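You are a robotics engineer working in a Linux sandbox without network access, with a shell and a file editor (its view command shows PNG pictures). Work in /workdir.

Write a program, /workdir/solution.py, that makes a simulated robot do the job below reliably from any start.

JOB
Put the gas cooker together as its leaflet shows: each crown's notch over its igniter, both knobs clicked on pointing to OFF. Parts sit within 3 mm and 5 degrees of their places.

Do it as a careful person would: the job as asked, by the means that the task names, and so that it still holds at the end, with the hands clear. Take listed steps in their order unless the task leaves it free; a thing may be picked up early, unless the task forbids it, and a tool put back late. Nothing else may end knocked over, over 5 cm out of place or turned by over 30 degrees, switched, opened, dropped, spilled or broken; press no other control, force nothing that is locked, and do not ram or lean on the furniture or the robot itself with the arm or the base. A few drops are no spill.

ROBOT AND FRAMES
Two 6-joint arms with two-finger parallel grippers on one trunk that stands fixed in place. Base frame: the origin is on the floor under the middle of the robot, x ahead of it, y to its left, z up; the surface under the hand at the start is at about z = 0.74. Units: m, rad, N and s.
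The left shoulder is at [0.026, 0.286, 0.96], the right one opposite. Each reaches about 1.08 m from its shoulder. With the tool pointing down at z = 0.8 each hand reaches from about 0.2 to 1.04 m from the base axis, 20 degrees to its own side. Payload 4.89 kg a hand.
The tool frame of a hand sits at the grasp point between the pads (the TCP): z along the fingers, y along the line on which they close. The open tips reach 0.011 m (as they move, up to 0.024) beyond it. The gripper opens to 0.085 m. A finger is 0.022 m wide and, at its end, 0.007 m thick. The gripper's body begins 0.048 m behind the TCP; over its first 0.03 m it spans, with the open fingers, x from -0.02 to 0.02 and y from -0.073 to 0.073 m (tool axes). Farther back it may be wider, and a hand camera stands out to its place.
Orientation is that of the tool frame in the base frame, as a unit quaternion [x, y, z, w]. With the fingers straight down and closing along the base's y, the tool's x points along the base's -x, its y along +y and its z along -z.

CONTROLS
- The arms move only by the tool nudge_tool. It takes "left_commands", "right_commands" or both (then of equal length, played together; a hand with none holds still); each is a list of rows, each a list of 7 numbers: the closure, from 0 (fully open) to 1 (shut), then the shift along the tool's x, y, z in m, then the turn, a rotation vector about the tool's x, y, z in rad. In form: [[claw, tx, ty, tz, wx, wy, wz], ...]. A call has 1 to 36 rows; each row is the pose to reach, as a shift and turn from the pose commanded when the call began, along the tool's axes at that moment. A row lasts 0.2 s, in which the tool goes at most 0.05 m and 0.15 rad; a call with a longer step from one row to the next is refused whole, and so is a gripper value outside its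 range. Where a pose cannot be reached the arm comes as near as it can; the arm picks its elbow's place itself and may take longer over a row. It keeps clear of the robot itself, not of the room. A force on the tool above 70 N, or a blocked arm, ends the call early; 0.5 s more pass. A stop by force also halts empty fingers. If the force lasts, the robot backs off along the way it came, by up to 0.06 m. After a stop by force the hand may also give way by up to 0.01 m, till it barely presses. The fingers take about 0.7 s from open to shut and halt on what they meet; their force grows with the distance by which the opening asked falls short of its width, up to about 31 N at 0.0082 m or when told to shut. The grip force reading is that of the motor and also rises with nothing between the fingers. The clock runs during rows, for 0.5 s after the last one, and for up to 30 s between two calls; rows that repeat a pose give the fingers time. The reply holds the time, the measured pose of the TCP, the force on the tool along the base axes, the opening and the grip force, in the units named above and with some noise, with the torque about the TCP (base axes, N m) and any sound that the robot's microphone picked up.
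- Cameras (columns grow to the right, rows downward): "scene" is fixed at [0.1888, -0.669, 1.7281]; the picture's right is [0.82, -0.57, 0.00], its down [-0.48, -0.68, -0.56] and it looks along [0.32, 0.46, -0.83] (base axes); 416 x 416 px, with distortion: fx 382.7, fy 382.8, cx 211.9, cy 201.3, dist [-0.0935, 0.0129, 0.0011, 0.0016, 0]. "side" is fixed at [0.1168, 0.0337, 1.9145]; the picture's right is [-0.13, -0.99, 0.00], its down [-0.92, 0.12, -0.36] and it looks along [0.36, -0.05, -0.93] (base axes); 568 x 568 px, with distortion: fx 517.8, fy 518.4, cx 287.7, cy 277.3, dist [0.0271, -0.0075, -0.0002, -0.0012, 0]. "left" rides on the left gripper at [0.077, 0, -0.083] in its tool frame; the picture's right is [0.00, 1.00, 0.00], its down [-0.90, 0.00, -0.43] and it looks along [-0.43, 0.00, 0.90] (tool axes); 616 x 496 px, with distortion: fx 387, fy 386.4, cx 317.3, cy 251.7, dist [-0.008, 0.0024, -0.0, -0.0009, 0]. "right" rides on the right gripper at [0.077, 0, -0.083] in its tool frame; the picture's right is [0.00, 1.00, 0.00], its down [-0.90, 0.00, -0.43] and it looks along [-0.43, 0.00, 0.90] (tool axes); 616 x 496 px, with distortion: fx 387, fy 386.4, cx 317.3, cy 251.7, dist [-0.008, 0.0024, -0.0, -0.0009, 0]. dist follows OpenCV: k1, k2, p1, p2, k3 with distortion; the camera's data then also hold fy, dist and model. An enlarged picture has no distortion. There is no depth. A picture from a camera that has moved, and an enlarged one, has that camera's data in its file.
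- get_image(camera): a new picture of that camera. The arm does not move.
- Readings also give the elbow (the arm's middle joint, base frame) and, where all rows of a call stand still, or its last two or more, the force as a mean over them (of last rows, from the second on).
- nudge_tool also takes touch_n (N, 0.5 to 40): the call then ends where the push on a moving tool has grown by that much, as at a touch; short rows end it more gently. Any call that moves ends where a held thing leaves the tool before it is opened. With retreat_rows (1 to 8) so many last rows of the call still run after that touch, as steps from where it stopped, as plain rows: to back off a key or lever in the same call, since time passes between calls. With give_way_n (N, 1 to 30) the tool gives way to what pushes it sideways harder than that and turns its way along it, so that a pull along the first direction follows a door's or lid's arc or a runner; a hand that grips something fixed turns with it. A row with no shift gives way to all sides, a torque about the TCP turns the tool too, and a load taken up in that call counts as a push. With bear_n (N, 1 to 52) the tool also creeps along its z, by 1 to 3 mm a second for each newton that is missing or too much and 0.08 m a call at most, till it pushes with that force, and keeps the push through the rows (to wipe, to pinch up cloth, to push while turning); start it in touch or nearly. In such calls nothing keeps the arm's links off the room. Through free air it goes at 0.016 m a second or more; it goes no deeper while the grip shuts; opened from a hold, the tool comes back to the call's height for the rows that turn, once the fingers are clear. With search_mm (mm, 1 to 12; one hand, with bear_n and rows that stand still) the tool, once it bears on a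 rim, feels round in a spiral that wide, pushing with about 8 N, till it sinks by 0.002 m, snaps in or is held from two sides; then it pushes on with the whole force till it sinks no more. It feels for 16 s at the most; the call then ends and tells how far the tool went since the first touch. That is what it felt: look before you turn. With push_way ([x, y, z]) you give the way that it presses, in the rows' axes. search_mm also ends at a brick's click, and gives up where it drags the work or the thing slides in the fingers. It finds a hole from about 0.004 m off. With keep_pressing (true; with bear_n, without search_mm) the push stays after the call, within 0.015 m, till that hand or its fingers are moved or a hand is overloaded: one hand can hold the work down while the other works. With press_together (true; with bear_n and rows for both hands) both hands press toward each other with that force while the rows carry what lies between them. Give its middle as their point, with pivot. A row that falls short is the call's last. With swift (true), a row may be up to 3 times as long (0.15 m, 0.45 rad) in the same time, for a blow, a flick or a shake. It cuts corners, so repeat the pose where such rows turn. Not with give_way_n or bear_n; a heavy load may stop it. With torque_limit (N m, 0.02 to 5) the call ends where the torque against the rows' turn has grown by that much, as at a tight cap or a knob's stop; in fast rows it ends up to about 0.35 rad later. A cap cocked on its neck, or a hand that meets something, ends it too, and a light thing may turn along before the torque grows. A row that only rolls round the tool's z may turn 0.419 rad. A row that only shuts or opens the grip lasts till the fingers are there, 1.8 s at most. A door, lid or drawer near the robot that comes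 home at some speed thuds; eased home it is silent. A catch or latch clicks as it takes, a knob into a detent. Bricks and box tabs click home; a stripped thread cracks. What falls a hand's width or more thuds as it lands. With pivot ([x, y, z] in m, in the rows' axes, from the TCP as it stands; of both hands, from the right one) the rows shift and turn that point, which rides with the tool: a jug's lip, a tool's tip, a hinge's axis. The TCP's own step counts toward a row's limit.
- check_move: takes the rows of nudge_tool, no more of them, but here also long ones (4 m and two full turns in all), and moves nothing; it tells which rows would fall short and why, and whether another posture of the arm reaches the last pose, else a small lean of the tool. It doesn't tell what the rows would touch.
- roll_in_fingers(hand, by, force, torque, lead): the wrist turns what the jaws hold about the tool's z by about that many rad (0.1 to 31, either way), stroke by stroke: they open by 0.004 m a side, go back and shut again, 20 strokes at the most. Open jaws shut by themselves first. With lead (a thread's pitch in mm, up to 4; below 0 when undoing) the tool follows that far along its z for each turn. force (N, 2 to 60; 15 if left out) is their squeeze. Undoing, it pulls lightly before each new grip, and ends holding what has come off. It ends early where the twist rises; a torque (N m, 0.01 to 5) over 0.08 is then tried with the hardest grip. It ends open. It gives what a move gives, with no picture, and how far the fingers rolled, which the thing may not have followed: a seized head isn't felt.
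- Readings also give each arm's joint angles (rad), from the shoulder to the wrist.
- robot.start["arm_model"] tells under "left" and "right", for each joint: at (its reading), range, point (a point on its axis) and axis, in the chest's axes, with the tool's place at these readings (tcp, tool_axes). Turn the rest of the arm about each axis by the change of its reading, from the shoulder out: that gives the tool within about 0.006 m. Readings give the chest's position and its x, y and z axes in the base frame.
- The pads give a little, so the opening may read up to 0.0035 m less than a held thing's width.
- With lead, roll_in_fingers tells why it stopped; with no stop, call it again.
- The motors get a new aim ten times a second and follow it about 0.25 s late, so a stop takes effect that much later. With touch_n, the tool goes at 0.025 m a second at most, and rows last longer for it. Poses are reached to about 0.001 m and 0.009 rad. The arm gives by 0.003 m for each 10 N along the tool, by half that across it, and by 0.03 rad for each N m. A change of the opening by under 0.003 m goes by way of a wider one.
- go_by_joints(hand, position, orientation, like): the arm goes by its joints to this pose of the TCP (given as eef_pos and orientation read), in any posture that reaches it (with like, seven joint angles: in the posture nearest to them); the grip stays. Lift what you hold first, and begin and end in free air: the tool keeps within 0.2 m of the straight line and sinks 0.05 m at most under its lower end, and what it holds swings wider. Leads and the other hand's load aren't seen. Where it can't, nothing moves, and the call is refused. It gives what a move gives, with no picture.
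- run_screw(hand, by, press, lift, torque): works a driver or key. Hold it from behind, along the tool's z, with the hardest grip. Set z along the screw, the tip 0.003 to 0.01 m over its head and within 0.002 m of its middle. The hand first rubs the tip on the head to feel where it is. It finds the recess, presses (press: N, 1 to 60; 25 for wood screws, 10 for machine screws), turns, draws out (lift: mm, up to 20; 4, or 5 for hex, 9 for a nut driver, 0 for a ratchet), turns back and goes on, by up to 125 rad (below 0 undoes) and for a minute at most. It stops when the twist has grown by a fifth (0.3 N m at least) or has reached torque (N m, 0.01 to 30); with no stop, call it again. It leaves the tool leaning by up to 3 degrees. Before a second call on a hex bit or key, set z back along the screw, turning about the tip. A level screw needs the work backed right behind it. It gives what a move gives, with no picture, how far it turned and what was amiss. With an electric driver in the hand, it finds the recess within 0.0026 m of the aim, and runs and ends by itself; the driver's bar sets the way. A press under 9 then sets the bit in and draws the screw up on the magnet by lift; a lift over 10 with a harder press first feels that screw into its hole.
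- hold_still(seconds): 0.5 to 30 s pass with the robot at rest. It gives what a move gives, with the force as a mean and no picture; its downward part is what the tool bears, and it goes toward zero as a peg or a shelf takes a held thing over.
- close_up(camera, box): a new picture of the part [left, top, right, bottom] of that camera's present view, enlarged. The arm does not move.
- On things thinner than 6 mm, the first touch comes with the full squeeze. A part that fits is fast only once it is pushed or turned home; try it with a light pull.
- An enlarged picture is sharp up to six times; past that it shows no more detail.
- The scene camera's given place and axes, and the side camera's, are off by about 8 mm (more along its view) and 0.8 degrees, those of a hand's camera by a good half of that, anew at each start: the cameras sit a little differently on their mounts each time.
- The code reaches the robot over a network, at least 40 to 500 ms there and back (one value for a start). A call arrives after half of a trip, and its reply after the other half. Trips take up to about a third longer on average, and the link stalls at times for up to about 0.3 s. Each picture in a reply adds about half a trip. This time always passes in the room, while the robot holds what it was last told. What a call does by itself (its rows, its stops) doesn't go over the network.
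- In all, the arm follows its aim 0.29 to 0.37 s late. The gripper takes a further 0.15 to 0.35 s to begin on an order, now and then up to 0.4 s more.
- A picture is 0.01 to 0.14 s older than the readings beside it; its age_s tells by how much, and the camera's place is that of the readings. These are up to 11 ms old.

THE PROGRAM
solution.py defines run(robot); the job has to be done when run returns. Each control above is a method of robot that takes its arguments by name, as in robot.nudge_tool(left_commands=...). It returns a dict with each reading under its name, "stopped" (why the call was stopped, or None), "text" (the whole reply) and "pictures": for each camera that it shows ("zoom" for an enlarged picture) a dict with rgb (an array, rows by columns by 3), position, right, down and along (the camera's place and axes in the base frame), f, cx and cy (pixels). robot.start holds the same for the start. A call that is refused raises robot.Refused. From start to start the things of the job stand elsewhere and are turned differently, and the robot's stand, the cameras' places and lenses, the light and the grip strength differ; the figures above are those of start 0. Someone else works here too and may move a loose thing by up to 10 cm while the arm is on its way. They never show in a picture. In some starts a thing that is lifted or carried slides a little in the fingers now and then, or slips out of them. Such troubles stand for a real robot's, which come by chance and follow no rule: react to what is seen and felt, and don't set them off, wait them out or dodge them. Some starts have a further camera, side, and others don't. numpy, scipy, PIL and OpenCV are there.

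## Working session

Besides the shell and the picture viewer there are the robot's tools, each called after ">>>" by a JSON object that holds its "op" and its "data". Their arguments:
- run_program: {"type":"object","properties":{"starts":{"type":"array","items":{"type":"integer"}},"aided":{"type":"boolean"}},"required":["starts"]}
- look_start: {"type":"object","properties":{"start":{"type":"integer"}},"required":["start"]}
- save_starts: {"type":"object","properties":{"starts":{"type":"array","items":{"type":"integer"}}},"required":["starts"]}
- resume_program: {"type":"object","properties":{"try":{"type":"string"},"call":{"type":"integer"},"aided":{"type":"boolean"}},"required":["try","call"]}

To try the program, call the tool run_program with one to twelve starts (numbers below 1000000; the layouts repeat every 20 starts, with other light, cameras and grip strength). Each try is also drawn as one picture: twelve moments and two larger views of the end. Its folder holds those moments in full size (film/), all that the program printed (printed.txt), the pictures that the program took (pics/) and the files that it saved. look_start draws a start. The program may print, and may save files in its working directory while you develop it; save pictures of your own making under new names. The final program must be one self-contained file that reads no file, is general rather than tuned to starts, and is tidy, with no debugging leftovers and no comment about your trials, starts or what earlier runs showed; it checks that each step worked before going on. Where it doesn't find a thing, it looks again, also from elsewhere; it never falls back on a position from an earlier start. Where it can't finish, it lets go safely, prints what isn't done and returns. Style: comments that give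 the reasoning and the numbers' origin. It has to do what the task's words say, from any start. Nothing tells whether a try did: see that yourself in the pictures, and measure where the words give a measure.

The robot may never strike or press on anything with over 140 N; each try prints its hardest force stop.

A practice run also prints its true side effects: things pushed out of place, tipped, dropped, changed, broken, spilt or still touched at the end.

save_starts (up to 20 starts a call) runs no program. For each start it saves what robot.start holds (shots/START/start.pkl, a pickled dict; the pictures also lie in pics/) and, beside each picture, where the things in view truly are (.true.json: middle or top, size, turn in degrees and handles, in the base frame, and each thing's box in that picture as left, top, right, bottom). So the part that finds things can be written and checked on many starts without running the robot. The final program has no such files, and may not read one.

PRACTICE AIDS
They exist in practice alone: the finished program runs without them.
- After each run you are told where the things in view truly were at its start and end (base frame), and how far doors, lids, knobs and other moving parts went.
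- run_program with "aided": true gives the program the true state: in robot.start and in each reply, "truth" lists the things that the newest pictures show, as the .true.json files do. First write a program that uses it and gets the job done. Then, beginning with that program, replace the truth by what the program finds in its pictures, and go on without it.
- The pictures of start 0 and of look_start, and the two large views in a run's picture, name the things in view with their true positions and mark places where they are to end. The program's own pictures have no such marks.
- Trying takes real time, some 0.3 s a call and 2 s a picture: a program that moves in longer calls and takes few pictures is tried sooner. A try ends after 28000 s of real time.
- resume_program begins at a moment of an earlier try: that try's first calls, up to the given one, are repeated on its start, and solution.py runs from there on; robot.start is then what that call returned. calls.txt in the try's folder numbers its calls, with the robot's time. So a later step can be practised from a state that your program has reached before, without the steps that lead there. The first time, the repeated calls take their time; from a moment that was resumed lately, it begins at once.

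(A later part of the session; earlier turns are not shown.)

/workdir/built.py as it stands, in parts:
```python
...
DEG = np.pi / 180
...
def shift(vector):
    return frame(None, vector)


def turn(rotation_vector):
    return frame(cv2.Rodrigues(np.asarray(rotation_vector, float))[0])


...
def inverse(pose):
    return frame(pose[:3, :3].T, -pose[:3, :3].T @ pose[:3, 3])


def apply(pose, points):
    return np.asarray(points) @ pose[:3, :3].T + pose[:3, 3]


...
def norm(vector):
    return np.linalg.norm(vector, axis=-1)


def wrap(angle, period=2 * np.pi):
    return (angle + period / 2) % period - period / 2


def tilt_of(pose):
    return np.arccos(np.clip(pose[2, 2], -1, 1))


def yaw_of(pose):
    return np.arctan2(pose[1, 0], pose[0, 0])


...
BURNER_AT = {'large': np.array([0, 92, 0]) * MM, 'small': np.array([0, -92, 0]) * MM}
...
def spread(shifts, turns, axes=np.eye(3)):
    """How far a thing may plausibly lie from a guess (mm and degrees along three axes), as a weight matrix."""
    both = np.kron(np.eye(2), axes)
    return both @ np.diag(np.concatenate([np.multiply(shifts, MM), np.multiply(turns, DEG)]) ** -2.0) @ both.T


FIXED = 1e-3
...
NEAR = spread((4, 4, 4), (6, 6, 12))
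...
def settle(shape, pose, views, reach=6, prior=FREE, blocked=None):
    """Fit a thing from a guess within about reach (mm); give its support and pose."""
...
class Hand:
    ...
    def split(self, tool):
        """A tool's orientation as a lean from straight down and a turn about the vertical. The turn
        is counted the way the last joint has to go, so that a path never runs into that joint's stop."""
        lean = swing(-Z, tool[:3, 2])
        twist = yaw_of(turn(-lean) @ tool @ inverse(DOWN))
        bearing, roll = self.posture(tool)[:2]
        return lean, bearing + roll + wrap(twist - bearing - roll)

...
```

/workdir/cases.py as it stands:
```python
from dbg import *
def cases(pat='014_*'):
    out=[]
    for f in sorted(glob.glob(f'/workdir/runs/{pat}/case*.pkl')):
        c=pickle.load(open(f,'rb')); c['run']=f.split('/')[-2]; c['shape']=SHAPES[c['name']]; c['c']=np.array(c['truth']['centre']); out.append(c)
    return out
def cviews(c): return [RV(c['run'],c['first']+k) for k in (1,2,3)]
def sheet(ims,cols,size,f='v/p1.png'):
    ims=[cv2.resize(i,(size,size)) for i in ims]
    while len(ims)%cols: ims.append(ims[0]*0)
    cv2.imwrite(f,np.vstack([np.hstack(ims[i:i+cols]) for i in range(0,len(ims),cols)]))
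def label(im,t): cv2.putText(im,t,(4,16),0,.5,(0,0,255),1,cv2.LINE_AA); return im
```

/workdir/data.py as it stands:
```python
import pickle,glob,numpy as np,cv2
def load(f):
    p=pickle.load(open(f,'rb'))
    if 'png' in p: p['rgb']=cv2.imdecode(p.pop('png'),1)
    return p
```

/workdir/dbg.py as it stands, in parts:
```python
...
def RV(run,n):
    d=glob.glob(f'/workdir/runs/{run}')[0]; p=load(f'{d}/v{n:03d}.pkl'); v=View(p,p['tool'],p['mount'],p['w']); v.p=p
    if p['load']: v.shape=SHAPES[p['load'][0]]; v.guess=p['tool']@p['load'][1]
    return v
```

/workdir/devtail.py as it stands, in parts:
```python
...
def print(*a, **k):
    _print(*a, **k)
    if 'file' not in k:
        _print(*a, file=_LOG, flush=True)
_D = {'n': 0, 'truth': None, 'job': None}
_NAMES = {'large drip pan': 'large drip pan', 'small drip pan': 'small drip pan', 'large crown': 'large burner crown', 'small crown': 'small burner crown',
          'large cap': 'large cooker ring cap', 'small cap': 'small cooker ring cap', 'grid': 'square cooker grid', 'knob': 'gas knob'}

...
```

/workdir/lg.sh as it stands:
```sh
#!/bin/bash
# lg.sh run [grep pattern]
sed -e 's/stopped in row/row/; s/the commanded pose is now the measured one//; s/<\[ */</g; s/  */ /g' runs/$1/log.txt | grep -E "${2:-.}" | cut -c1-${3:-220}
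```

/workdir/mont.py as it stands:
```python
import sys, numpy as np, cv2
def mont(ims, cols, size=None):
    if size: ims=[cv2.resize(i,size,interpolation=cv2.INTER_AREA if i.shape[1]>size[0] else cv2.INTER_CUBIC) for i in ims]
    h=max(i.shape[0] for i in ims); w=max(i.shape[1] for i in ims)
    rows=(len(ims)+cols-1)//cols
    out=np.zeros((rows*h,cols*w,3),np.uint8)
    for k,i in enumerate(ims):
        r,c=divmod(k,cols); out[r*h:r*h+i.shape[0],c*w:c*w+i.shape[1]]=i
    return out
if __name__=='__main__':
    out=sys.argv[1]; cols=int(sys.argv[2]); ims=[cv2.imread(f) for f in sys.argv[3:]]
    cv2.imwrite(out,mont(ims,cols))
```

View /workdir/start0/pics/000_side.png

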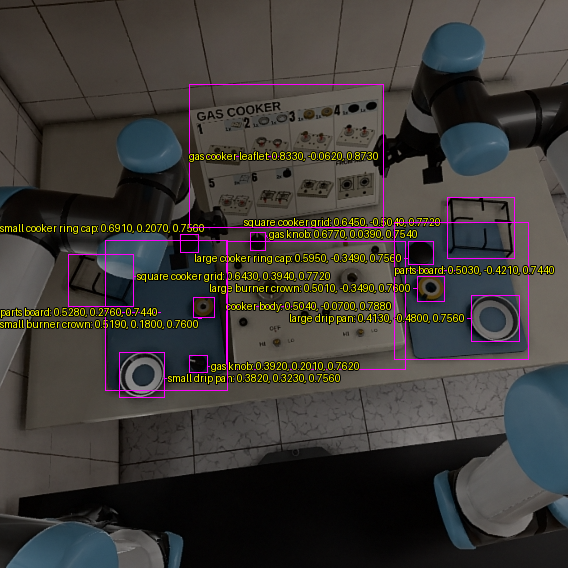

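```bash
cd /workdir && python3 - <<'E'
from cases import *
for k,c in enumerate(cases()):
    print(k,c['run'],c['first'],c['name'],c['truth']['tilt'],np.round(apply(inverse(c['cooker']),c['c'])*1000))
E
ls runs/013_start5 | head -30; ./lg.sh 013_start5 . 170 | head -60
```

```text
0 014_start10 27 large crown 180 [-102. -261.  -43.]
1 014_start10 34 small crown 35 [ 15. 168.  16.]
2 014_start10 44 small cap 24 [-10. -29.   9.]
3 014_start10 54 grid 28 [  35. -157.    1.]
4 014_start10 61 knob 25 [33. 61. 30.]
5 014_start10 68 knob 0 [ 248. -355.  -49.]
6 014_start12 34 large cap 90 [ -95. -106.   30.]
7 014_start12 41 small cap 25 [  0. 159.  11.]
8 014_start12 48 grid 23 [ 36. 236.  -1.]
9 014_start12 55 grid 18 [   3. -135.   27.]
10 014_start12 65 knob 163 [-75. -43.  15.]
11 014_start14 34 large cap 19 [  4. -25.  10.]
12 014_start14 41 small cap 46 [-40. 439. -36.]
13 014_start14 48 grid 180 [232. 269. -34.]
14 014_start14 55 grid 180 [ 257. -358.  -36.]
15 014_start14 62 knob 138 [182. -99. -49.]
16 014_start14 69 knob 138 [  59. -277.  -41.]
17 014_start18 25 large crown 0 [ -91. -135.   11.]
18 014_start18 36 large cap 0 [-28.  35.   9.]
19 014_start18 47 grid 141 [ 35. 206.  11.]
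20 014_start18 54 grid 30 [  28. -165.   10.]
21 014_start18 61 knob 0 [-113.  -33.   13.]
22 014_start18 68 knob 0 [-128.   36.   15.]
23 014_start6 33 large cap 180 [ -45. -224.  -47.]
24 014_start6 43 grid 180 [ -1. 537. -35.]
25 014_start6 50 grid 23 [  33. -198.   -2.]
26 014_start6 57 knob 0 [-37. 157.  14.]
27 014_start9 23 small drip pan 15 [-70.  87.  19.]
28 014_start9 36 large cap 180 [-102. -294.  -46.]
29 014_start9 43 small cap 8 [ 17. -48.   9.]
30 014_start9 50 grid 33 [ 18. 185.   7.]
31 014_start9 61 knob 90 [124. 278. -36.]
32 014_start9 68 knob 138 [ -17. -207.  -48.]
calls.txt
film
film.png
log.txt
pics
printed.txt
solution.py
v000.pkl
v001.pkl
v002.pkl
v003.pkl
v004.pkl
v005.pkl
v006.pkl
v007.pkl
v008.pkl
v009.pkl
v010.pkl
v011.pkl
v012.pkl
v013.pkl
v014.pkl
v015.pkl
v016.pkl
v017.pkl
v018.pkl
v019.pkl
v020.pkl
v021.pkl
v022.pkl
 [24 p9] cooker left <628.2 -20.1 800.9] tilt 0.0 yaw -0.0> [-0.8 -0. -2.7] 
 [24 p9] cooker right <628. -20.1 802.5] tilt 0.0 yaw 0.1> [ 4.3 6.2 10.5] 
 [37 p15] survey large drip pan 0.84@487,-388 0.40@503,415; small drip pan 0.74@502,406; large crown 0.75@507,-267; small crown 0.85@514,272; large cap 0.66@589,-266 0.46
 [41 p17] grip large drip pan right 0.8726 <487.3 -388. 748.1] tilt 0.0 yaw 0.0> 
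 [43 p18] closer large drip pan 0.8839 (0.7943 0.8232) <487.4 -388. 748.1] tilt 0.2 yaw -0.0> 
 [46 p18] gripped 0.0031 0.0035 [-0.5 -0.7 -0. ] 
 [49 p19] in hand large drip pan 0.6589 <-0.1 41.5 47.7] tilt 156.7 yaw 142.4> <0.5 43. 47.3] tilt 159.0 yaw 141.9> | vs truth [ 0. -0.9 0.7] tilt 2.3/3 yaw 0.0
 [51 p19] entry [ 0.4 -0.1 -1. ] 
 [52 p19] lowered TOUCH 0.000382 [1.2 0. 0.4] [0.2, -0.4, 0.4] 
 [56 p20] check large drip pan 0.5932 [1.4 0.3 0.3 0. ] | vs truth [-0.2 -0. 0.3] tilt 0.3/0 yaw 0.0
 [61 p22] grip small drip pan left 1.024 <502.2 406.2 747.4] tilt 0.0 yaw -0.0> 
 [63 p23] closer small drip pan 0.7385 (0.8499 0.8014) <502.1 406.1 747.6] tilt 0.4 yaw 0.0> 
 [66 p23] gripped 0.0049 0.0035 [-0.9 -0.3 0.6] 
 [68 p23] call left row 11 (left hand): the held thing left the tool; {} <527.3 125.5 870.7] tilt 165.2 yaw 137.2> [0.0, -0.6, 0.9] 
The small drip pan: it slipped out of the fingers.
 [74 p25] LOST small drip pan [527.3 125.5 780.5] None [([0.525, 0.258, 0.773], 24, -44.0)] 
The small drip pan was not found.
SKIPPED small drip pan
 [81 p28] grip large crown right 0.936 <507.4 -267. 747.8] tilt 0.0 yaw 74.8> 
 [83 p29] closer large crown 0.7932 (0.7094 1) <506.8 -266.9 748.4] tilt 1.0 yaw 74.9> 
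 [86 p29] gripped 0.0572 0.058 [1.4 0.6 0.1] 
 [88 p29] call right row 9 (right hand): the held thing left the tool; {} <543.8 -160.7 856.1] tilt 179.4 yaw -92.3> [0.0, 0.0, 0.2] 
The large crown: it slipped out of the fingers.
 [96 p32] LOST large crown [ 543.8 -160.7 784.5] <523. -237.5 748.1] tilt 0.0 yaw 95.5> [([0.523, -0.237, 0.76], 0, 96.0)] 
 [96 p32] grip large crown right 2.683 <523. -237.5 748.1] tilt 0.0 yaw 95.5> 
 [98 p33] closer large crown 0.7037 (0.6279 1) <523.2 -237.6 748.1] tilt 0.4 yaw 95.9> 
 [101 p33] gripped 0.0577 0.058 [ 1.6 1.5 -0.3] 
 [104 p34] in hand large crown 0.7835 <-1.9 0.3 31.7] tilt 179.7 yaw 11.5> <-1.6 0. 32.3] tilt 180.0 yaw 10.0> | vs truth [0.9 0.9 1.1] tilt 0.5/0 yaw -1.5
 [106 p34] entry [ 0.7 -0.1 -0.6] 
 [107 p34] lowered None -0.0001486 [-0.2 0.3 -0.1] [1.0, -0.8, 4.5] 
 [111 p35] check large crown 0.8071 [0.1 0.7 0.4 2.1] | vs truth [ 0.7 -0. -0.2] tilt 0.4/0 yaw 0.2
 [135 p46] survey small crown 
The small crown was not found.
SKIPPED small crown
 [139 p48] grip large cap right 0.1021 <589.2 -266.7 749.4] tilt 0.0 yaw 0.0> 
 [141 p49] closer large cap 0.5455 (0.01764 1) <589.2 -266.7 749.4] tilt 0.0 yaw 0.0> 
The large cap: it is no longer where it was seen.
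 [149 p52] LOST large cap [ 589.2 -266.7 757.4] <683.2 -273.5 749.9] tilt 0.0 yaw -0.0> [([0.683, -0.274, 0.756], 0, -90.0)] 
 [149 p52] grip large cap right 0.07972 <683.2 -273.5 749.9] tilt 0.0 yaw -0.0> 
 [151 p53] closer large cap 0.8002 (0.7749 1) <683.6 -273.7 749.3] tilt 0.0 yaw 0.0> 
 [154 p53] gripped 0.0588 0.059 [ 0.7 -0.1 -0.7] 
 [157 p54] in hand large cap 0.724 <-1.5 0.2 28.1] tilt 179.1 yaw 130.0> <-0.7 -0. 27.3] tilt 180.0 yaw 130.0> | vs truth [0.9 0.7 1.2] tilt 0.8/1 yaw 0.0
 [159 p54] entry [-0.8 -0.3 0.4] 
 [160 p54] lowered TOUCH 0.001237 [0.4 0.5 1.2] [-0.1, 0.0, 0.6] 
 [164 p55] check large cap 0.8348 [0.4 1.6 0.4 0. ] | vs truth [0.7 0.3 1.2] tilt 0.4/0 yaw 0.0
 [166 p56] check large cap 0.8585 [0.5 1.5 0.5 0. ] | vs truth [0.7 0.4 1. ] tilt 0.5/0 yaw 0.0
 [171 p58] grip small cap left 8.225e-05 <618. 269.9 748.3] tilt 0.0 yaw -0.0> 
 [173 p59] closer small cap 0.7475 (0.8011 1) <618. 270.1 747.7] tilt 0.0 yaw -0.0> 
 [176 p59] gripped 0.0466 0.047 [-0.7 -0.1 0.4] 
 [179 p60] in hand small cap 0.7417 <0.4 0.1 28.7] tilt 179.0 yaw 180.0> <0.7 0. 28.5] tilt 180.0 yaw 180.0> | vs truth [ 0.3 -0.5 -1. ] tilt 1.0/0 yaw 0.0
 [181 p60] entry [ 0.2 0.2 -0.2] 
 [182 p60] lowered None -0.000406 [-0.8 0.7 -0.4] [-0.5, 0.2, 2.7] 
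 [186 p61] check small cap 0.4975 [1.5 6.9 4.1 0. ] | vs truth [ 2.9 0.1 -2.1] tilt 4.1/18 yaw 0.0
 [188 p62] check small cap 0.7681 [ 2.2 7.2 10.3 0. ] | vs truth [ 0.4 0.2 -2.3] tilt 10.3/18 yaw 0.0
The small cap: it does not sit right.
 [197 p65] LOST small cap [ 628.2 -112.1 836.9] <625.3 -111.8 822. ] tilt 8.8 yaw -0.4> [([0.626, -0.111, 0.832], 18, 170.0)] 
 [197 p65] grip small cap right 0.0003497 <625.3 -111.8 822. ] tilt 8.8 yaw -0.4> 
 [199 p66] closer small cap 0.6713 (0.4987 1) <625.3 -111. 822.1] tilt 8.6 yaw -0.4> 
 [202 p66] gripped 0.0467 0.047 [-0.7 -0.4 -0. ] 
 [205 p67] in hand small cap 0.8463 <2.1 0.7 25.9] tilt 171.4 yaw -159.6> <0.7 0. 28.9] tilt 180.0 yaw -160.0> | vs truth [-0. 0.2 0.9] tilt 8.5/9 yaw 0.0
```

```bash
cd /workdir && for r in runs/014_*; do grep -E "DROP|CASE|GONE" $r/log.txt | sed -E 's/ +/ /g' | awk '/DROP/{m=($0 ~ /flip/)?"flip":"path"; h=$0; sub(/.*> </,"",h); sub(/\].*/,"",h)} /CASE|GONE/{s=$0; sub(/.*(CASE|GONE)/,"",s); print m, s, " from", h}'; done | sort | cut -c1-120; for r in runs/013_*; do echo $r; grep -E "left the tool|LOST" $r/log.txt | grep -A1 "left the tool" | sed -E 's/ +/ /g' | cut -c1-190; done
```

```text
flip  27 large crown [ 426. -331. 760.] 180   from [ 449.8 -294.8 996. 
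flip  33 large cap [ 533. -294. 756.] 180   from [ 547.5 -267.8 944.1
flip  34 large cap [ 583. -176. 832.] 90   from [ 660.2 -210.2 1144.9
flip  34 small crown [543. 98. 817.] 35   from [ 598.8 234.4 1114.8
flip  36 large cap [ 527. -264. 756.] 180   from [ 598.1 -189. 1143.8
flip  41 small cap [538. 369. 765.] 46   from [ 577. 166.7 1145.3
flip  41 small cap [678. 89. 813.] 25   from [662.7 83.1 999. 
flip  43 grid [576. 467. 767.] 180   from [ 627.3 273.9 1125.7
flip  47 grid [663. 236. 812.] 141   from [ 675.9 424.2 1087.3
flip  48 grid [810. 200. 767.] 180   from [ 664.1 350.4 1071.5
flip  55 grid [ 835. -427. 767.] 180   from [ 654.9 -428.2 1019.2
flip  61 knob [561. -9. 831.] 25   from [ 601.3 90.3 1158.8
flip  61 knob [753. 308. 766.] 90   from [ 696.6 262.9 1126.7
flip  62 knob [ 760. -169. 754.] 138   from [ 650. -28.8 1094.9
flip  68 knob [ 776. -425. 754.] 0   from [ 586.1 -288.4 929.9
flip  69 knob [ 637. -347. 762.] 138   from [ 650.9 -321.7 907.2
path  23 small drip pan [558. 117. 821.] 15   from [565.2 120.9 864.6
path  25 large crown [ 537. -105. 814.] 0   from [ 535.7 -105.6 822. 
path  34 large cap [582. -95. 813.] 19   from [582.2 -95.4 845.4
path  36 large cap [600. 65. 810.] 0   from [617.3 83.1 847.9
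path  43 small cap [645. -18. 811.] 8   from [638.3 -34.8 840.2
path  44 small cap [518. -99. 812.] 24   from [ 519.2 -101.8 834.3
path  48 grid [714. 166. 801.] 23   from [711.4 168.7 822. 
path  50 grid [ 611. -268. 801.] 23   from [ 598.7 -260.9 823. 
path  50 grid [646. 215. 809.] 33   from [649.8 181. 860.4
path  54 grid [ 563. -227. 804.] 28   from [ 550.1 -200.8 831. 
path  54 grid [ 656. -135. 813.] 30   from [ 658.2 -133.5 866.4
path  55 grid [ 681. -205. 829.] 18   from [ 675.1 -201.4 866.6
path  57 knob [541. 87. 816.] 0   from [541.1 86.6 839.6
path  61 knob [515. -3. 816.] 0   from [514.3 -2.3 824.3
path  65 knob [ 603. -113. 817.] 163   from [ 567.2 -150.9 891.5
path  68 knob [ 611. -177. 754.] 138   from [ 611.8 -136.8 878. 
path  68 knob [500. 66. 816.] 0   from [512.8 51.4 839.9
runs/013_start2
 [156 p47] call left stopped in row 4 (left hand): the held thing left the tool; the commanded pose is now the measured one {} <[603.4 205.6 802.6] tilt 179.6 yaw 170.2> [-0.1, 0.5, 0.5] 
 [164 p50] LOST small cap [603.4 205.6 780.4] <[604.4 206.6 748.8] tilt 0.0 yaw 0.0> [([0.604, 0.206, 0.756], 0, -17.0)] 
 [192 p57] call left stopped in row 8 (left hand): the held thing left the tool; the commanded pose is now the measured one {} <[768.3 196.8 880.3] tilt 178.0 yaw -175.4> [0.1, 1.0, -0.4] 
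 [200 p60] LOST grid [768.3 196.8 799.7] <[798.2 269.8 745.1] tilt 3.3 yaw -0.1> [([0.768, -0.515, 0.772], 3, 72.0), ([0.8, 0.269, 0.772], 3, 90.0)] 
runs/013_start3
runs/013_start4
runs/013_start5
 [68 p23] call left stopped in row 11 (left hand): the held thing left the tool; the commanded pose is now the measured one {} <[527.3 125.5 870.7] tilt 165.2 yaw 137.2> [0.0, -0.6, 0.9] 
 [74 p25] LOST small drip pan [527.3 125.5 780.5] None [([0.525, 0.258, 0.773], 24, -44.0)] 
 [88 p29] call right stopped in row 9 (right hand): the held thing left the tool; the commanded pose is now the measured one {} <[ 543.8 -160.7 856.1] tilt 179.4 yaw -92.3> [0.0, 0.0, 0.2] 
 [96 p32] LOST large crown [ 543.8 -160.7 784.5] <[ 523. -237.5 748.1] tilt 0.0 yaw 95.5> [([0.523, -0.237, 0.76], 0, 96.0)] 
runs/013_start7
 [148 p44] call left stopped in row 11 (left hand): the held thing left the tool; the commanded pose is now the measured one {} <[456.4 135.4 863. ] tilt 179.4 yaw 163.8> [1.0, 2.7, -1.0] 
 [156 p47] LOST small cap [456.4 135.4 779.2] <[462.6 155.1 802.8] tilt 0.0 yaw -0.0> [([0.463, 0.155, 0.81], 0, -167.0)] 
 [163 p48] call left stopped in row 7 (left hand): the held thing left the tool; the commanded pose is now the measured one {} <[419.8 38.5 878.3] tilt 179.7 yaw 151.5> [-0.3, -0.5, 0.2] 
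 [172 p51] LOST small cap [419.8 38.5 779.2] <[441.3 94.1 804.1] tilt 22.7 yaw -5.1> [([0.442, 0.097, 0.812], 24, -176.0)] 
runs/013_start8
```

```bash
cd /workdir && python3 - <<'E'
import pickle,numpy as np
s=pickle.load(open('shots/0/start.pkl','rb'))
np.set_printoptions(precision=3,suppress=True)
for k,v in s['arm_model']['left'].items(): print(k,np.array(v).tolist() if not isinstance(v,str) else v)
E
cat runs/013_start7/printed.txt | head -20; tail -3 runs/013_start7/calls.txt | cut -c1-200
```

```text
at [0.25098, 0.09791, 0.0, 1.65318, 1.75144, 1.57062, 0.25115]
range [[-2.96706, 2.96706], [-1.65806, 1.95477], [0.0, 0.0], [0.03491, 2.86234], [-1.15192, 4.76475], [-2.96706, 2.96706], [-3.05433, 3.05433]]
point [[0.06, 0.42, 0.0], [0.0257, 0.2863, 0.0], [0.0257, 0.2863, 0.0], [0.0985, 0.4029, 0.423], [0.4721, 0.3072, 0.3527], [0.4405, 0.1841, 0.3527], [0.5374, 0.1593, 0.2527]]
axis [[0.0, 0.0, -1.0], [0.2483, 0.9687, 0.0], [0.0, 0.0, 0.0], [0.2483, 0.9687, 0.0], [-0.2483, -0.9687, 0.0], [0.9687, -0.2483, 0.0003], [-0.0002, 0.0003, 1.0]]
slides [False, False, False, False, False, False, False]
tcp [0.5375, 0.1592, 0.1106]
tool_axes [[-1.0, -0.0002, -0.0002], [-0.0002, 1.0, -0.0003], [0.0002, -0.0003, -1.0]]
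The small cap: it slipped out of the fingers.
The small cap: it slipped out of the fingers.
The cooker is put together.
269 500.6 s nudge_tool
270 500.7 s get_image
271 504.4 s nudge_tool
```

```bash
cd /workdir && cat > t12.py <<'E'
from dbg import *
import re
np.set_printoptions(precision=1,suppress=True,linewidth=170)
NAMES = {'large drip pan': 'large drip pan', 'small drip pan': 'small drip pan', 'large crown': 'large burner crown', 'small crown': 'small burner crown',
          'large cap': 'large cooker ring cap', 'small cap': 'small cooker ring cap', 'grid': 'square cooker grid', 'knob': 'gas knob'}
rows=[]
for run in sorted(glob.glob('runs/013_*')+glob.glob('runs/012_*')):
    L=open(run+'/log.txt').read().split('\n')
    for i,l in enumerate(L):
        g=re.match(r'\s*\[\d+ p(\d+)\] in hand',l)
        if not g: continue
        v=RV(run[5:],int(g[1])); s=v.shape
        low=next((re.search(r'lowered \S+ (\S+)',x) for x in L[i+1:i+4] if 'lowered' in x),None)
        ts=[t for t in v.p['truth'] or [] if t['name']==NAMES[s.name]]
        if not ts: continue
        t=min(ts,key=lambda t:norm(t['centre']-apply(v.guess,s.middle)))
        def err(p): return v.tool[:3,:3].T@(apply(p,s.middle)-t['centre'])*1000
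        def yaw(p): return wrap(yaw_of(p)-(t['yaw']+90*(s.kind=='knob'))*DEG,s.period)/DEG if s.period else 0
        mf,pf=settle(s,v.guess,[v],3,spread((6,6,6),(12,12,12)))
        mt,pt=settle(s,v.guess,[v],3,spread((6,6,6),(FIXED,)*3))
        rows.append((s.kind,f"{run[5:8]}{run[14:]} {s.name[:7]:7} guess {err(v.guess)} y{yaw(v.guess):4.1f} | free {mf:.2f} {err(pf)} y{yaw(pf):4.1f} t{tilt_of(pf)/DEG:.1f} | tr {mt:.2f} {err(pt)} t{tilt_of(pt)/DEG:.1f} | true t{t['tilt']} short {float(low[1])*1000 if low else 0:.0f}"))
for k,r in sorted(rows,key=lambda r:r[0]):
    if k in sys.argv[1:]: print(re.sub(' +',' ',r))
E
python3 t12.py pan crown knob grid
```

```text
0132 large c guess [-0.1 -0.4 -2.9] y 0.3 | free 0.72 [-0.3 -0.1 -1.2] y-0.1 t1.7 | tr 0.68 [ 0.2 -0.1 -1.8] t0.4 | true t2 short 0
0132 small c guess [-0.1 0.1 0.1] y-0.4 | free 0.76 [-0.2 0.5 -0.9] y 0.8 t0.8 | tr 0.75 [-0.3 0.5 -0.8] t0.4 | true t1 short -0
0133 large c guess [-0.8 0.2 -0.6] y 0.1 | free 0.64 [-1. 0.6 -0.3] y 0.4 t1.2 | tr 0.62 [-0.9 0.5 -0.5] t0.2 | true t1 short -0
0133 small c guess [-0.5 -0.3 1.8] y-0.8 | free 0.69 [-0.2 0.1 1. ] y-0.6 t0.9 | tr 0.69 [-0.4 0.2 1.3] t0.3 | true t1 short -0
0134 large c guess [ 0.1 0.6 -0. ] y 0.0 | free 0.74 [ 0.2 0.9 -0.1] y 0.1 t0.6 | tr 0.74 [ 0.3 0.9 -0.1] t0.3 | true t1 short 0
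0134 small c guess [0.1 0.5 1.1] y 0.3 | free 0.75 [0.4 0.7 0.3] y 0.7 t0.5 | tr 0.73 [0.4 0.8 0.3] t0.2 | true t1 short 0
0135 large c guess [-0.8 0.5 -0.5] y-0.0 | free 0.78 [-1. 0.7 -1.1] y-1.5 t0.5 | tr 0.78 [-1. 0.7 -1.2] t0.2 | true t0 short -0
0137 large c guess [0.2 0.3 0.6] y-0.2 | free 0.74 [0.3 0.2 0.1] y-0.8 t0.7 | tr 0.75 [0. 0.1 0.5] t0.0 | true t0 short 0
0137 small c guess [-0.1 -0.2 0.9] y-0.7 | free 0.77 [-0.1 -0.3 0.5] y-0.2 t1.6 | tr 0.73 [-0.1 -0.2 0.5] t0.2 | true t1 short 0
0138 large c guess [-0.4 0.4 0.5] y 0.1 | free 0.80 [-0.1 0.2 -0.2] y-0.6 t1.4 | tr 0.77 [-0.2 0.2 -0.1] t0.4 | true t1 short -0
0138 small c guess [-0.5 0.4 0.9] y-0.1 | free 0.77 [-0.4 0.7 0.6] y-0.5 t1.4 | tr 0.74 [-0.3 0.7 0.4] t0.4 | true t2 short -0
0132 grid guess [ 1.9 -0.2 -2.8] y 0.2 | free 0.66 [ 0.4 -0. 0.5] y 0.1 t3.4 | tr 0.34 [ 2.7 0.3 -2.3] t0.3 | true t3 short -1
0132 grid guess [-0.3 0.5 -0.3] y 0.5 | free 0.71 [-0.6 0.7 0.1] y 0.6 t0.5 | tr 0.66 [-0.4 0.8 -0.2] t0.1 | true t0 short -1
0133 grid guess [ 0.8 -0.7 1.4] y-0.2 | free 0.65 [ 0.8 -0.2 1.2] y-0.2 t0.4 | tr 0.65 [ 0.6 -0.1 1.3] t0.1 | true t0 short -0
0133 grid guess [ 0. -0.3 0.5] y-0.5 | free 0.66 [-0.2 0.1 0.3] y-0.4 t0.5 | tr 0.66 [-0.2 0.1 0.3] t0.5 | true t0 short -1
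0134 grid guess [-0.1 -0.2 0.7] y-0.2 | free 0.69 [-0.1 0.1 0.5] y-0.2 t0.5 | tr 0.66 [0. 0.2 0.6] t0.5 | true t0 short -0
0134 grid guess [0.4 0. 1.5] y 0.1 | free 0.68 [0.4 0.2 1.4] y 0.2 t0.3 | tr 0.67 [0.5 0.3 1.1] t0.3 | true t0 short -1
0135 grid guess [-0.5 -0. 1.6] y-0.0 | free 0.67 [-0.7 0.2 2.7] y-0.1 t0.3 | tr 0.65 [-0.7 0.2 2.7] t0.2 | true t1 short -1
0135 grid guess [-0.4 -0.2 -0. ] y 0.1 | free 0.66 [-0.1 -0.2 -0.4] y 0.2 t0.3 | tr 0.66 [-0.2 -0. -0.3] t0.2 | true t0 short -0
0137 grid guess [-0.4 0.6 0.7] y 0.3 | free 0.77 [-0.5 0.4 0.6] y 0.2 t0.4 | tr 0.74 [-0.5 0.4 0.6] t0.3 | true t1 short -1
0137 grid guess [-0.1 -0.2 1. ] y 0.2 | free 0.68 [-0.4 -0.1 0.9] y 0.2 t0.4 | tr 0.68 [-0.4 -0.1 1. ] t0.5 | true t0 short -1
0138 grid guess [-0.2 0.2 1. ] y-0.1 | free 0.73 [0.1 0.5 1. ] y-0.3 t0.9 | tr 0.65 [0.2 0.1 1. ] t0.3 | true t1 short -1
0138 grid guess [-0. -0.4 0.6] y-0.0 | free 0.71 [ 0.2 -0.8 0.5] y 0.1 t0.3 | tr 0.68 [ 0.2 -0.7 0.5] t0.2 | true t0 short -1
0121 knob guess [-0.5 0.2 -1.2] y-0.2 | free 0.69 [-0.3 0.4 -1.2] y-0.7 t0.1 | tr 0.68 [-0.5 0.4 -0.8] t0.3 | true t1 short 1
0132 knob guess [-0. -0.3 -0.1] y-0.5 | free 0.89 [0.1 0.2 0.4] y-1.1 t0.8 | tr 0.87 [0.2 0.2 0.3] t0.3 | true t1 short -0
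0132 knob guess [-0.8 0.4 -0.3] y-0.1 | free 0.70 [-0.3 0.9 -0.3] y 0.3 t0.4 | tr 0.71 [-0.4 0.9 -0.2] t0.2 | true t2 short 0
0132 knob guess [ 0.1 0.2 -1.2] y 0.3 | free 0.74 [ 0.4 0. -0.3] y-0.6 t3.9 | tr 0.73 [-0.2 0.5 0.2] t0.5 | true t2 short -0
0133 knob guess [ 0.4 -0.2 -0.3] y 0.1 | free 0.75 [ 0.3 0.4 -0.6] y 0.4 t1.5 | tr 0.67 [ 0.4 0.6 -0.7] t0.4 | true t1 short 12
0133 knob guess [ 0.2 -0.1 1.4] y 0.1 | free 0.62 [0.3 0.1 0.5] y 2.2 t3.1 | tr 0.59 [0.9 0.2 0.1] t0.2 | true t0 short 1
0134 knob guess [-1. 0.3 0.2] y 0.2 | free 0.69 [-0.1 0.6 -0.4] y-0.7 t0.2 | tr 0.69 [-0.1 0.5 -0.3] t0.2 | true t0 short 0
0134 knob guess [0.1 0.3 0.4] y 0.3 | free 0.77 [-0.1 0.8 0.6] y 0.5 t1.0 | tr 0.78 [-0.1 0.8 0.5] t0.5 | true t1 short 12
0135 knob guess [-0.3 -0.3 0.9] y-0.3 | free 0.69 [-0.3 -0.1 1.4] y 0.2 t0.9 | tr 0.68 [-0.1 -0.1 1.2] t0.3 | true t1 short 0
0135 knob guess [-0. 0.4 -1.2] y-1.0 | free 0.79 [ 0.9 0.5 -1.3] y 3.0 t5.3 | tr 0.64 [-0.2 0.6 -0.2] t0.2 | true t0 short 1
0135 knob guess [-0.2 -0.4 -1.3] y 0.2 | free 0.63 [-0.4 -0.2 -0.7] y-0.0 t0.6 | tr 0.64 [-0.4 -0.2 -0.7] t0.4 | true t1 short 0
0137 knob guess [ 0. -0.3 0.2] y-0.4 | free 0.84 [-0.2 -0.2 1.2] y-0.7 t0.4 | tr 0.85 [-0.3 -0.2 1.4] t0.2 | true t1 short -0
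0137 knob guess [-0.1 0. 0.4] y 0.5 | free 0.88 [-0.7 -0.1 1.2] y 0.1 t1.0 | tr 0.85 [-0.5 -0. 0.9] t0.2 | true t1 short -0
0138 knob guess [ 0.6 -0.3 0.2] y 0.2 | free 0.73 [ 0.8 -0.5 -0.1] y 1.6 t1.4 | tr 0.73 [ 0.7 -0.4 -0.1] t0.5 | true t2 short 0
0138 knob guess [ 0.5 -0.4 -1.6] y 0.1 | free 0.71 [ 0.2 -0.1 0.5] y 1.4 t1.7 | tr 0.71 [ 0.4 -0.1 0.3] t0.3 | true t2 short 0
0132 large d guess [-0.3 -0.7 -1.6] y 0.0 | free 0.72 [ 0.4 0. -0.1] y 0.0 t2.3 | tr 0.52 [-0.1 0.1 2.5] t0.0 | true t2 short -0
0132 small d guess [ 1.7 -0.2 -1.4] y 0.0 | free 0.60 [ 0.5 -0.2 -0.5] y 0.0 t1.8 | tr 0.55 [ 0.4 -0.2 1.1] t0.0 | true t2 short 0
0133 large d guess [ 1.2 -0.9 -3.7] y 0.0 | free 0.36 [-0.8 -0.4 0.1] y 0.0 t3.0 | tr 0.31 [ 0.6 1. -4.9] t0.2 | true t4 short 0
0133 small d guess [-0.6 0.3 -1.9] y 0.0 | free 0.61 [ 0.1 -0.7 -1.2] y 0.0 t2.3 | tr 0.54 [-0.6 -0. 2.1] t0.1 | true t2 short 20
0133 small d guess [ 0.3 -0.3 -0.9] y 0.0 | free 0.63 [ 0.4 -0.5 -0.3] y 0.0 t0.5 | tr 0.62 [-0.2 0.6 2.1] t0.3 | true t0 short 2
0134 large d guess [-0.9 1.1 -1.7] y 0.0 | free 0.66 [-0.2 -0.1 -1. ] y 0.0 t2.6 | tr 0.49 [-1.2 1.1 3.4] t0.1 | true t3 short 1
0134 small d guess [-0. 0.3 -1.4] y 0.0 | free 0.67 [ 0. -0.1 -0.1] y 0.0 t2.7 | tr 0.50 [-0.4 -0.2 2.4] t0.3 | true t3 short 0
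0135 large d guess [ 0.9 0.7 -1.4] y 0.0 | free 0.66 [ 0.3 -0.6 -1. ] y 0.0 t2.3 | tr 0.52 [-0.3 0.3 2.6] t0.3 | true t3 short 0
0137 large d guess [ 0.3 0.1 -1.5] y 0.0 | free 0.54 [ 0.1 1.3 -0.5] y 0.0 t2.1 | tr 0.48 [-0.6 0.4 3. ] t0.3 | true t2 short 1
0137 small d guess [ 0.8 0.2 -4.1] y 0.0 | free 0.67 [ 0.3 -0.9 -1.6] y 0.0 t1.9 | tr 0.54 [ 0.1 -0.7 0.3] t0.1 | true t2 short 1
0138 large d guess [ 0.5 -1.3 -2.9] y 0.0 | free 0.41 [ 1. -0.1 0.1] y 0.0 t2.2 | tr 0.36 [ 0.2 -0.9 2.9] t0.4 | true t4 short 18
0138 large d guess [ 0.1 1. -0.7] y 0.0 | free 0.54 [ 0.5 1.3 -0.6] y 0.0 t0.7 | tr 0.49 [0. 0.9 1.1] t0.3 | true t1 short 19
0138 large d guess [ 0.8 0.6 -0.9] y 0.0 | free 0.54 [ 1. 1. -0.4] y 0.0 t0.9 | tr 0.49 [0.6 0.6 1.2] t0.1 | true t1 short 1
0138 small d guess [ 2.5 0.4 -2.6] y 0.0 | free 0.43 [ 2.3 -1. -4.8] y 0.0 t3.4 | tr 0.55 [-0.4 -0.2 0.8] t0.4 | true t2 short 19
0138 small d guess [-0.4 -0.1 -2.4] y 0.0 | free 0.59 [ 0.1 -0.4 -0.8] y 0.0 t1.7 | tr 0.55 [-0.3 0.8 2.2] t0.1 | true t2 short 1
```

```bash
cd /workdir && cat > t13.py <<'E'
from dbg import *
import re
np.set_printoptions(precision=1,suppress=True,linewidth=170)
for run in sorted(glob.glob('runs/013_*')):
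    L=open(run+'/log.txt').read().split('\n')
    ck={g[1]:shift(np.array(g[2].split(),float)/1000)@turn(Z*float(g[3])*DEG) for l in L for g in [re.search(r'cooker (\w+) <\[?(.*?)\] tilt \S+ yaw (\S+)>',l)] if g}
    for i,l in enumerate(L):
        g=re.match(r'\s*\[\d+ p(\d+)\] in hand (\w+) drip',l)
        if not g: continue
        v=RV(run[5:],int(g[1])); s=v.shape
        mf,pf=settle(s,v.guess,[v],3,spread((6,6,6),(12,12,12)))
        r=v.tool[:3,3]-pf[:3,3]; r[2]=0; r/=norm(r); A=np.array([r,np.cross(Z,r),Z])
        cam=np.sign(A[1]@(v.eye-v.tool[:3,3])); A[1]*=cam
        e=re.search(r'entry \[(.*?)\]',L[i+1]); lo=re.search(r'lowered \S+ (\S+) \[(.*?)\]',L[i+2])
        out=f"{run[14:]} {g[2]} {v.p['hand']} m{mf:.2f} meas-guess {A@(apply(pf,s.middle)-apply(v.guess,s.middle))*1000} up {A@pf[:3,2]/DEG} entry {A@np.array(e[1].split(),float)} low {A@np.array(lo[2].split(),float)}"
        c=re.match(r'\s*\[\d+ p(\d+)\] check',L[i+3])
        if c:
            w=RV(run[5:],int(c[1])); goal=ck[v.p['hand']]@shift(BURNER_AT[g[2]])
            m,p=settle(s,goal,[w],3,NEAR); out+=f" final {m:.2f} {A@(p[:3,3]-goal[:3,3])*1000}"
        print(re.sub(' +',' ',out))
E
python3 t13.py
```

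```text
2 large right m0.72 meas-guess [ 0.2 0.7 -1.6] up [-2.3 0.2 57.3] entry [-0.1 -0.2 0.2] low [ 0.2 -0.3 -0.4] final 0.69 [-0.3 -0.4 -0.2]
2 small left m0.60 meas-guess [-0.4 -1.2 -0.8] up [-1.8 -0. 57.3] entry [-0.2 0.6 -0.8] low [-0.5 -0.1 0.3] final 0.59 [-0.6 -0.2 0. ]
3 large right m0.36 meas-guess [-1. -2. -3.7] up [ 2.6 1.5 57.2] entry [ 0.2 -0. -0.8] low [0. 0.4 0.1] final 0.58 [-1.3 0.2 0.1]
3 small left m0.61 meas-guess [ 0.7 0.7 -1. ] up [-2.3 -0. 57.2] entry [ 0.4 0.5 -0.4] low [ 0.1 0.1 19.7]
3 small left m0.63 meas-guess [-0.1 0.1 -0.6] up [-0.4 -0.2 57.3] entry [-0.5 0.3 0.3] low [ 1.6 -0.6 1.6] final 0.63 [ 0.3 -0.3 -0.2]
4 large right m0.66 meas-guess [ 0.9 0.7 -1.2] up [-2.5 0.4 57.2] entry [0.1 0.4 0.4] low [ 0.2 -0.1 1. ] final 0.67 [-0.9 -0.2 -0.4]
4 small left m0.67 meas-guess [-0.1 0. -1.3] up [-2.7 0.2 57.2] entry [-0.1 0.1 0.7] low [-0.3 0.1 0.3] final 0.63 [ 0.4 -0. -0. ]
5 large right m0.66 meas-guess [ 1. -0.6 -0.9] up [-2.3 0.3 57.2] entry [ 0.2 -0.3 -1. ] low [ 0.4 -1.1 0.4] final 0.59 [-0.7 -1.3 -0.2]
7 large right m0.54 meas-guess [ 0.8 -0.2 -1.3] up [-2. 0.7 57.3] entry [-0.3 -0.1 -0.6] low [0.7 0.8 1.3] final 0.61 [-0.7 0.2 -0.1]
7 small left m0.67 meas-guess [ 0.2 -0.4 -2.8] up [-1.7 1. 57.3] entry [-0.1 0.2 -0.3] low [0.3 0.2 0.9] final 0.65 [-1.3 -0.3 -0.2]
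8 large right m0.41 meas-guess [ 0.1 0.5 -3.2] up [-2.2 0. 57.3] entry [-0.4 -0.5 0. ] low [ 0.1 0.6 17.7]
8 large right m0.54 meas-guess [ 0.3 0.3 -0.2] up [-0.3 -0.6 57.3] entry [-1. 0.8 -0.3] low [ 0.2 0.9 18.7]
8 large right m0.54 meas-guess [ 0.1 0.2 -0.6] up [-0.7 -0.5 57.3] entry [-0.3 -0.4 -0.9] low [0.6 0.2 1.1] final 0.62 [-0.7 -0.4 -0.3]
8 small left m0.43 meas-guess [ 2.1 -0.1 1.6] up [-2.1 -2.7 57.2] entry [ 0.2 0.8 -0.1] low [ 0.1 -0.6 18.9]
8 small left m0.59 meas-guess [-0.4 0.5 -1.6] up [-1. -1.4 57.3] entry [ 0.6 -0.3 0.3] low [ 0. -1.6 0.7] final 0.62 [-0.9 -0.3 -0.2]
```

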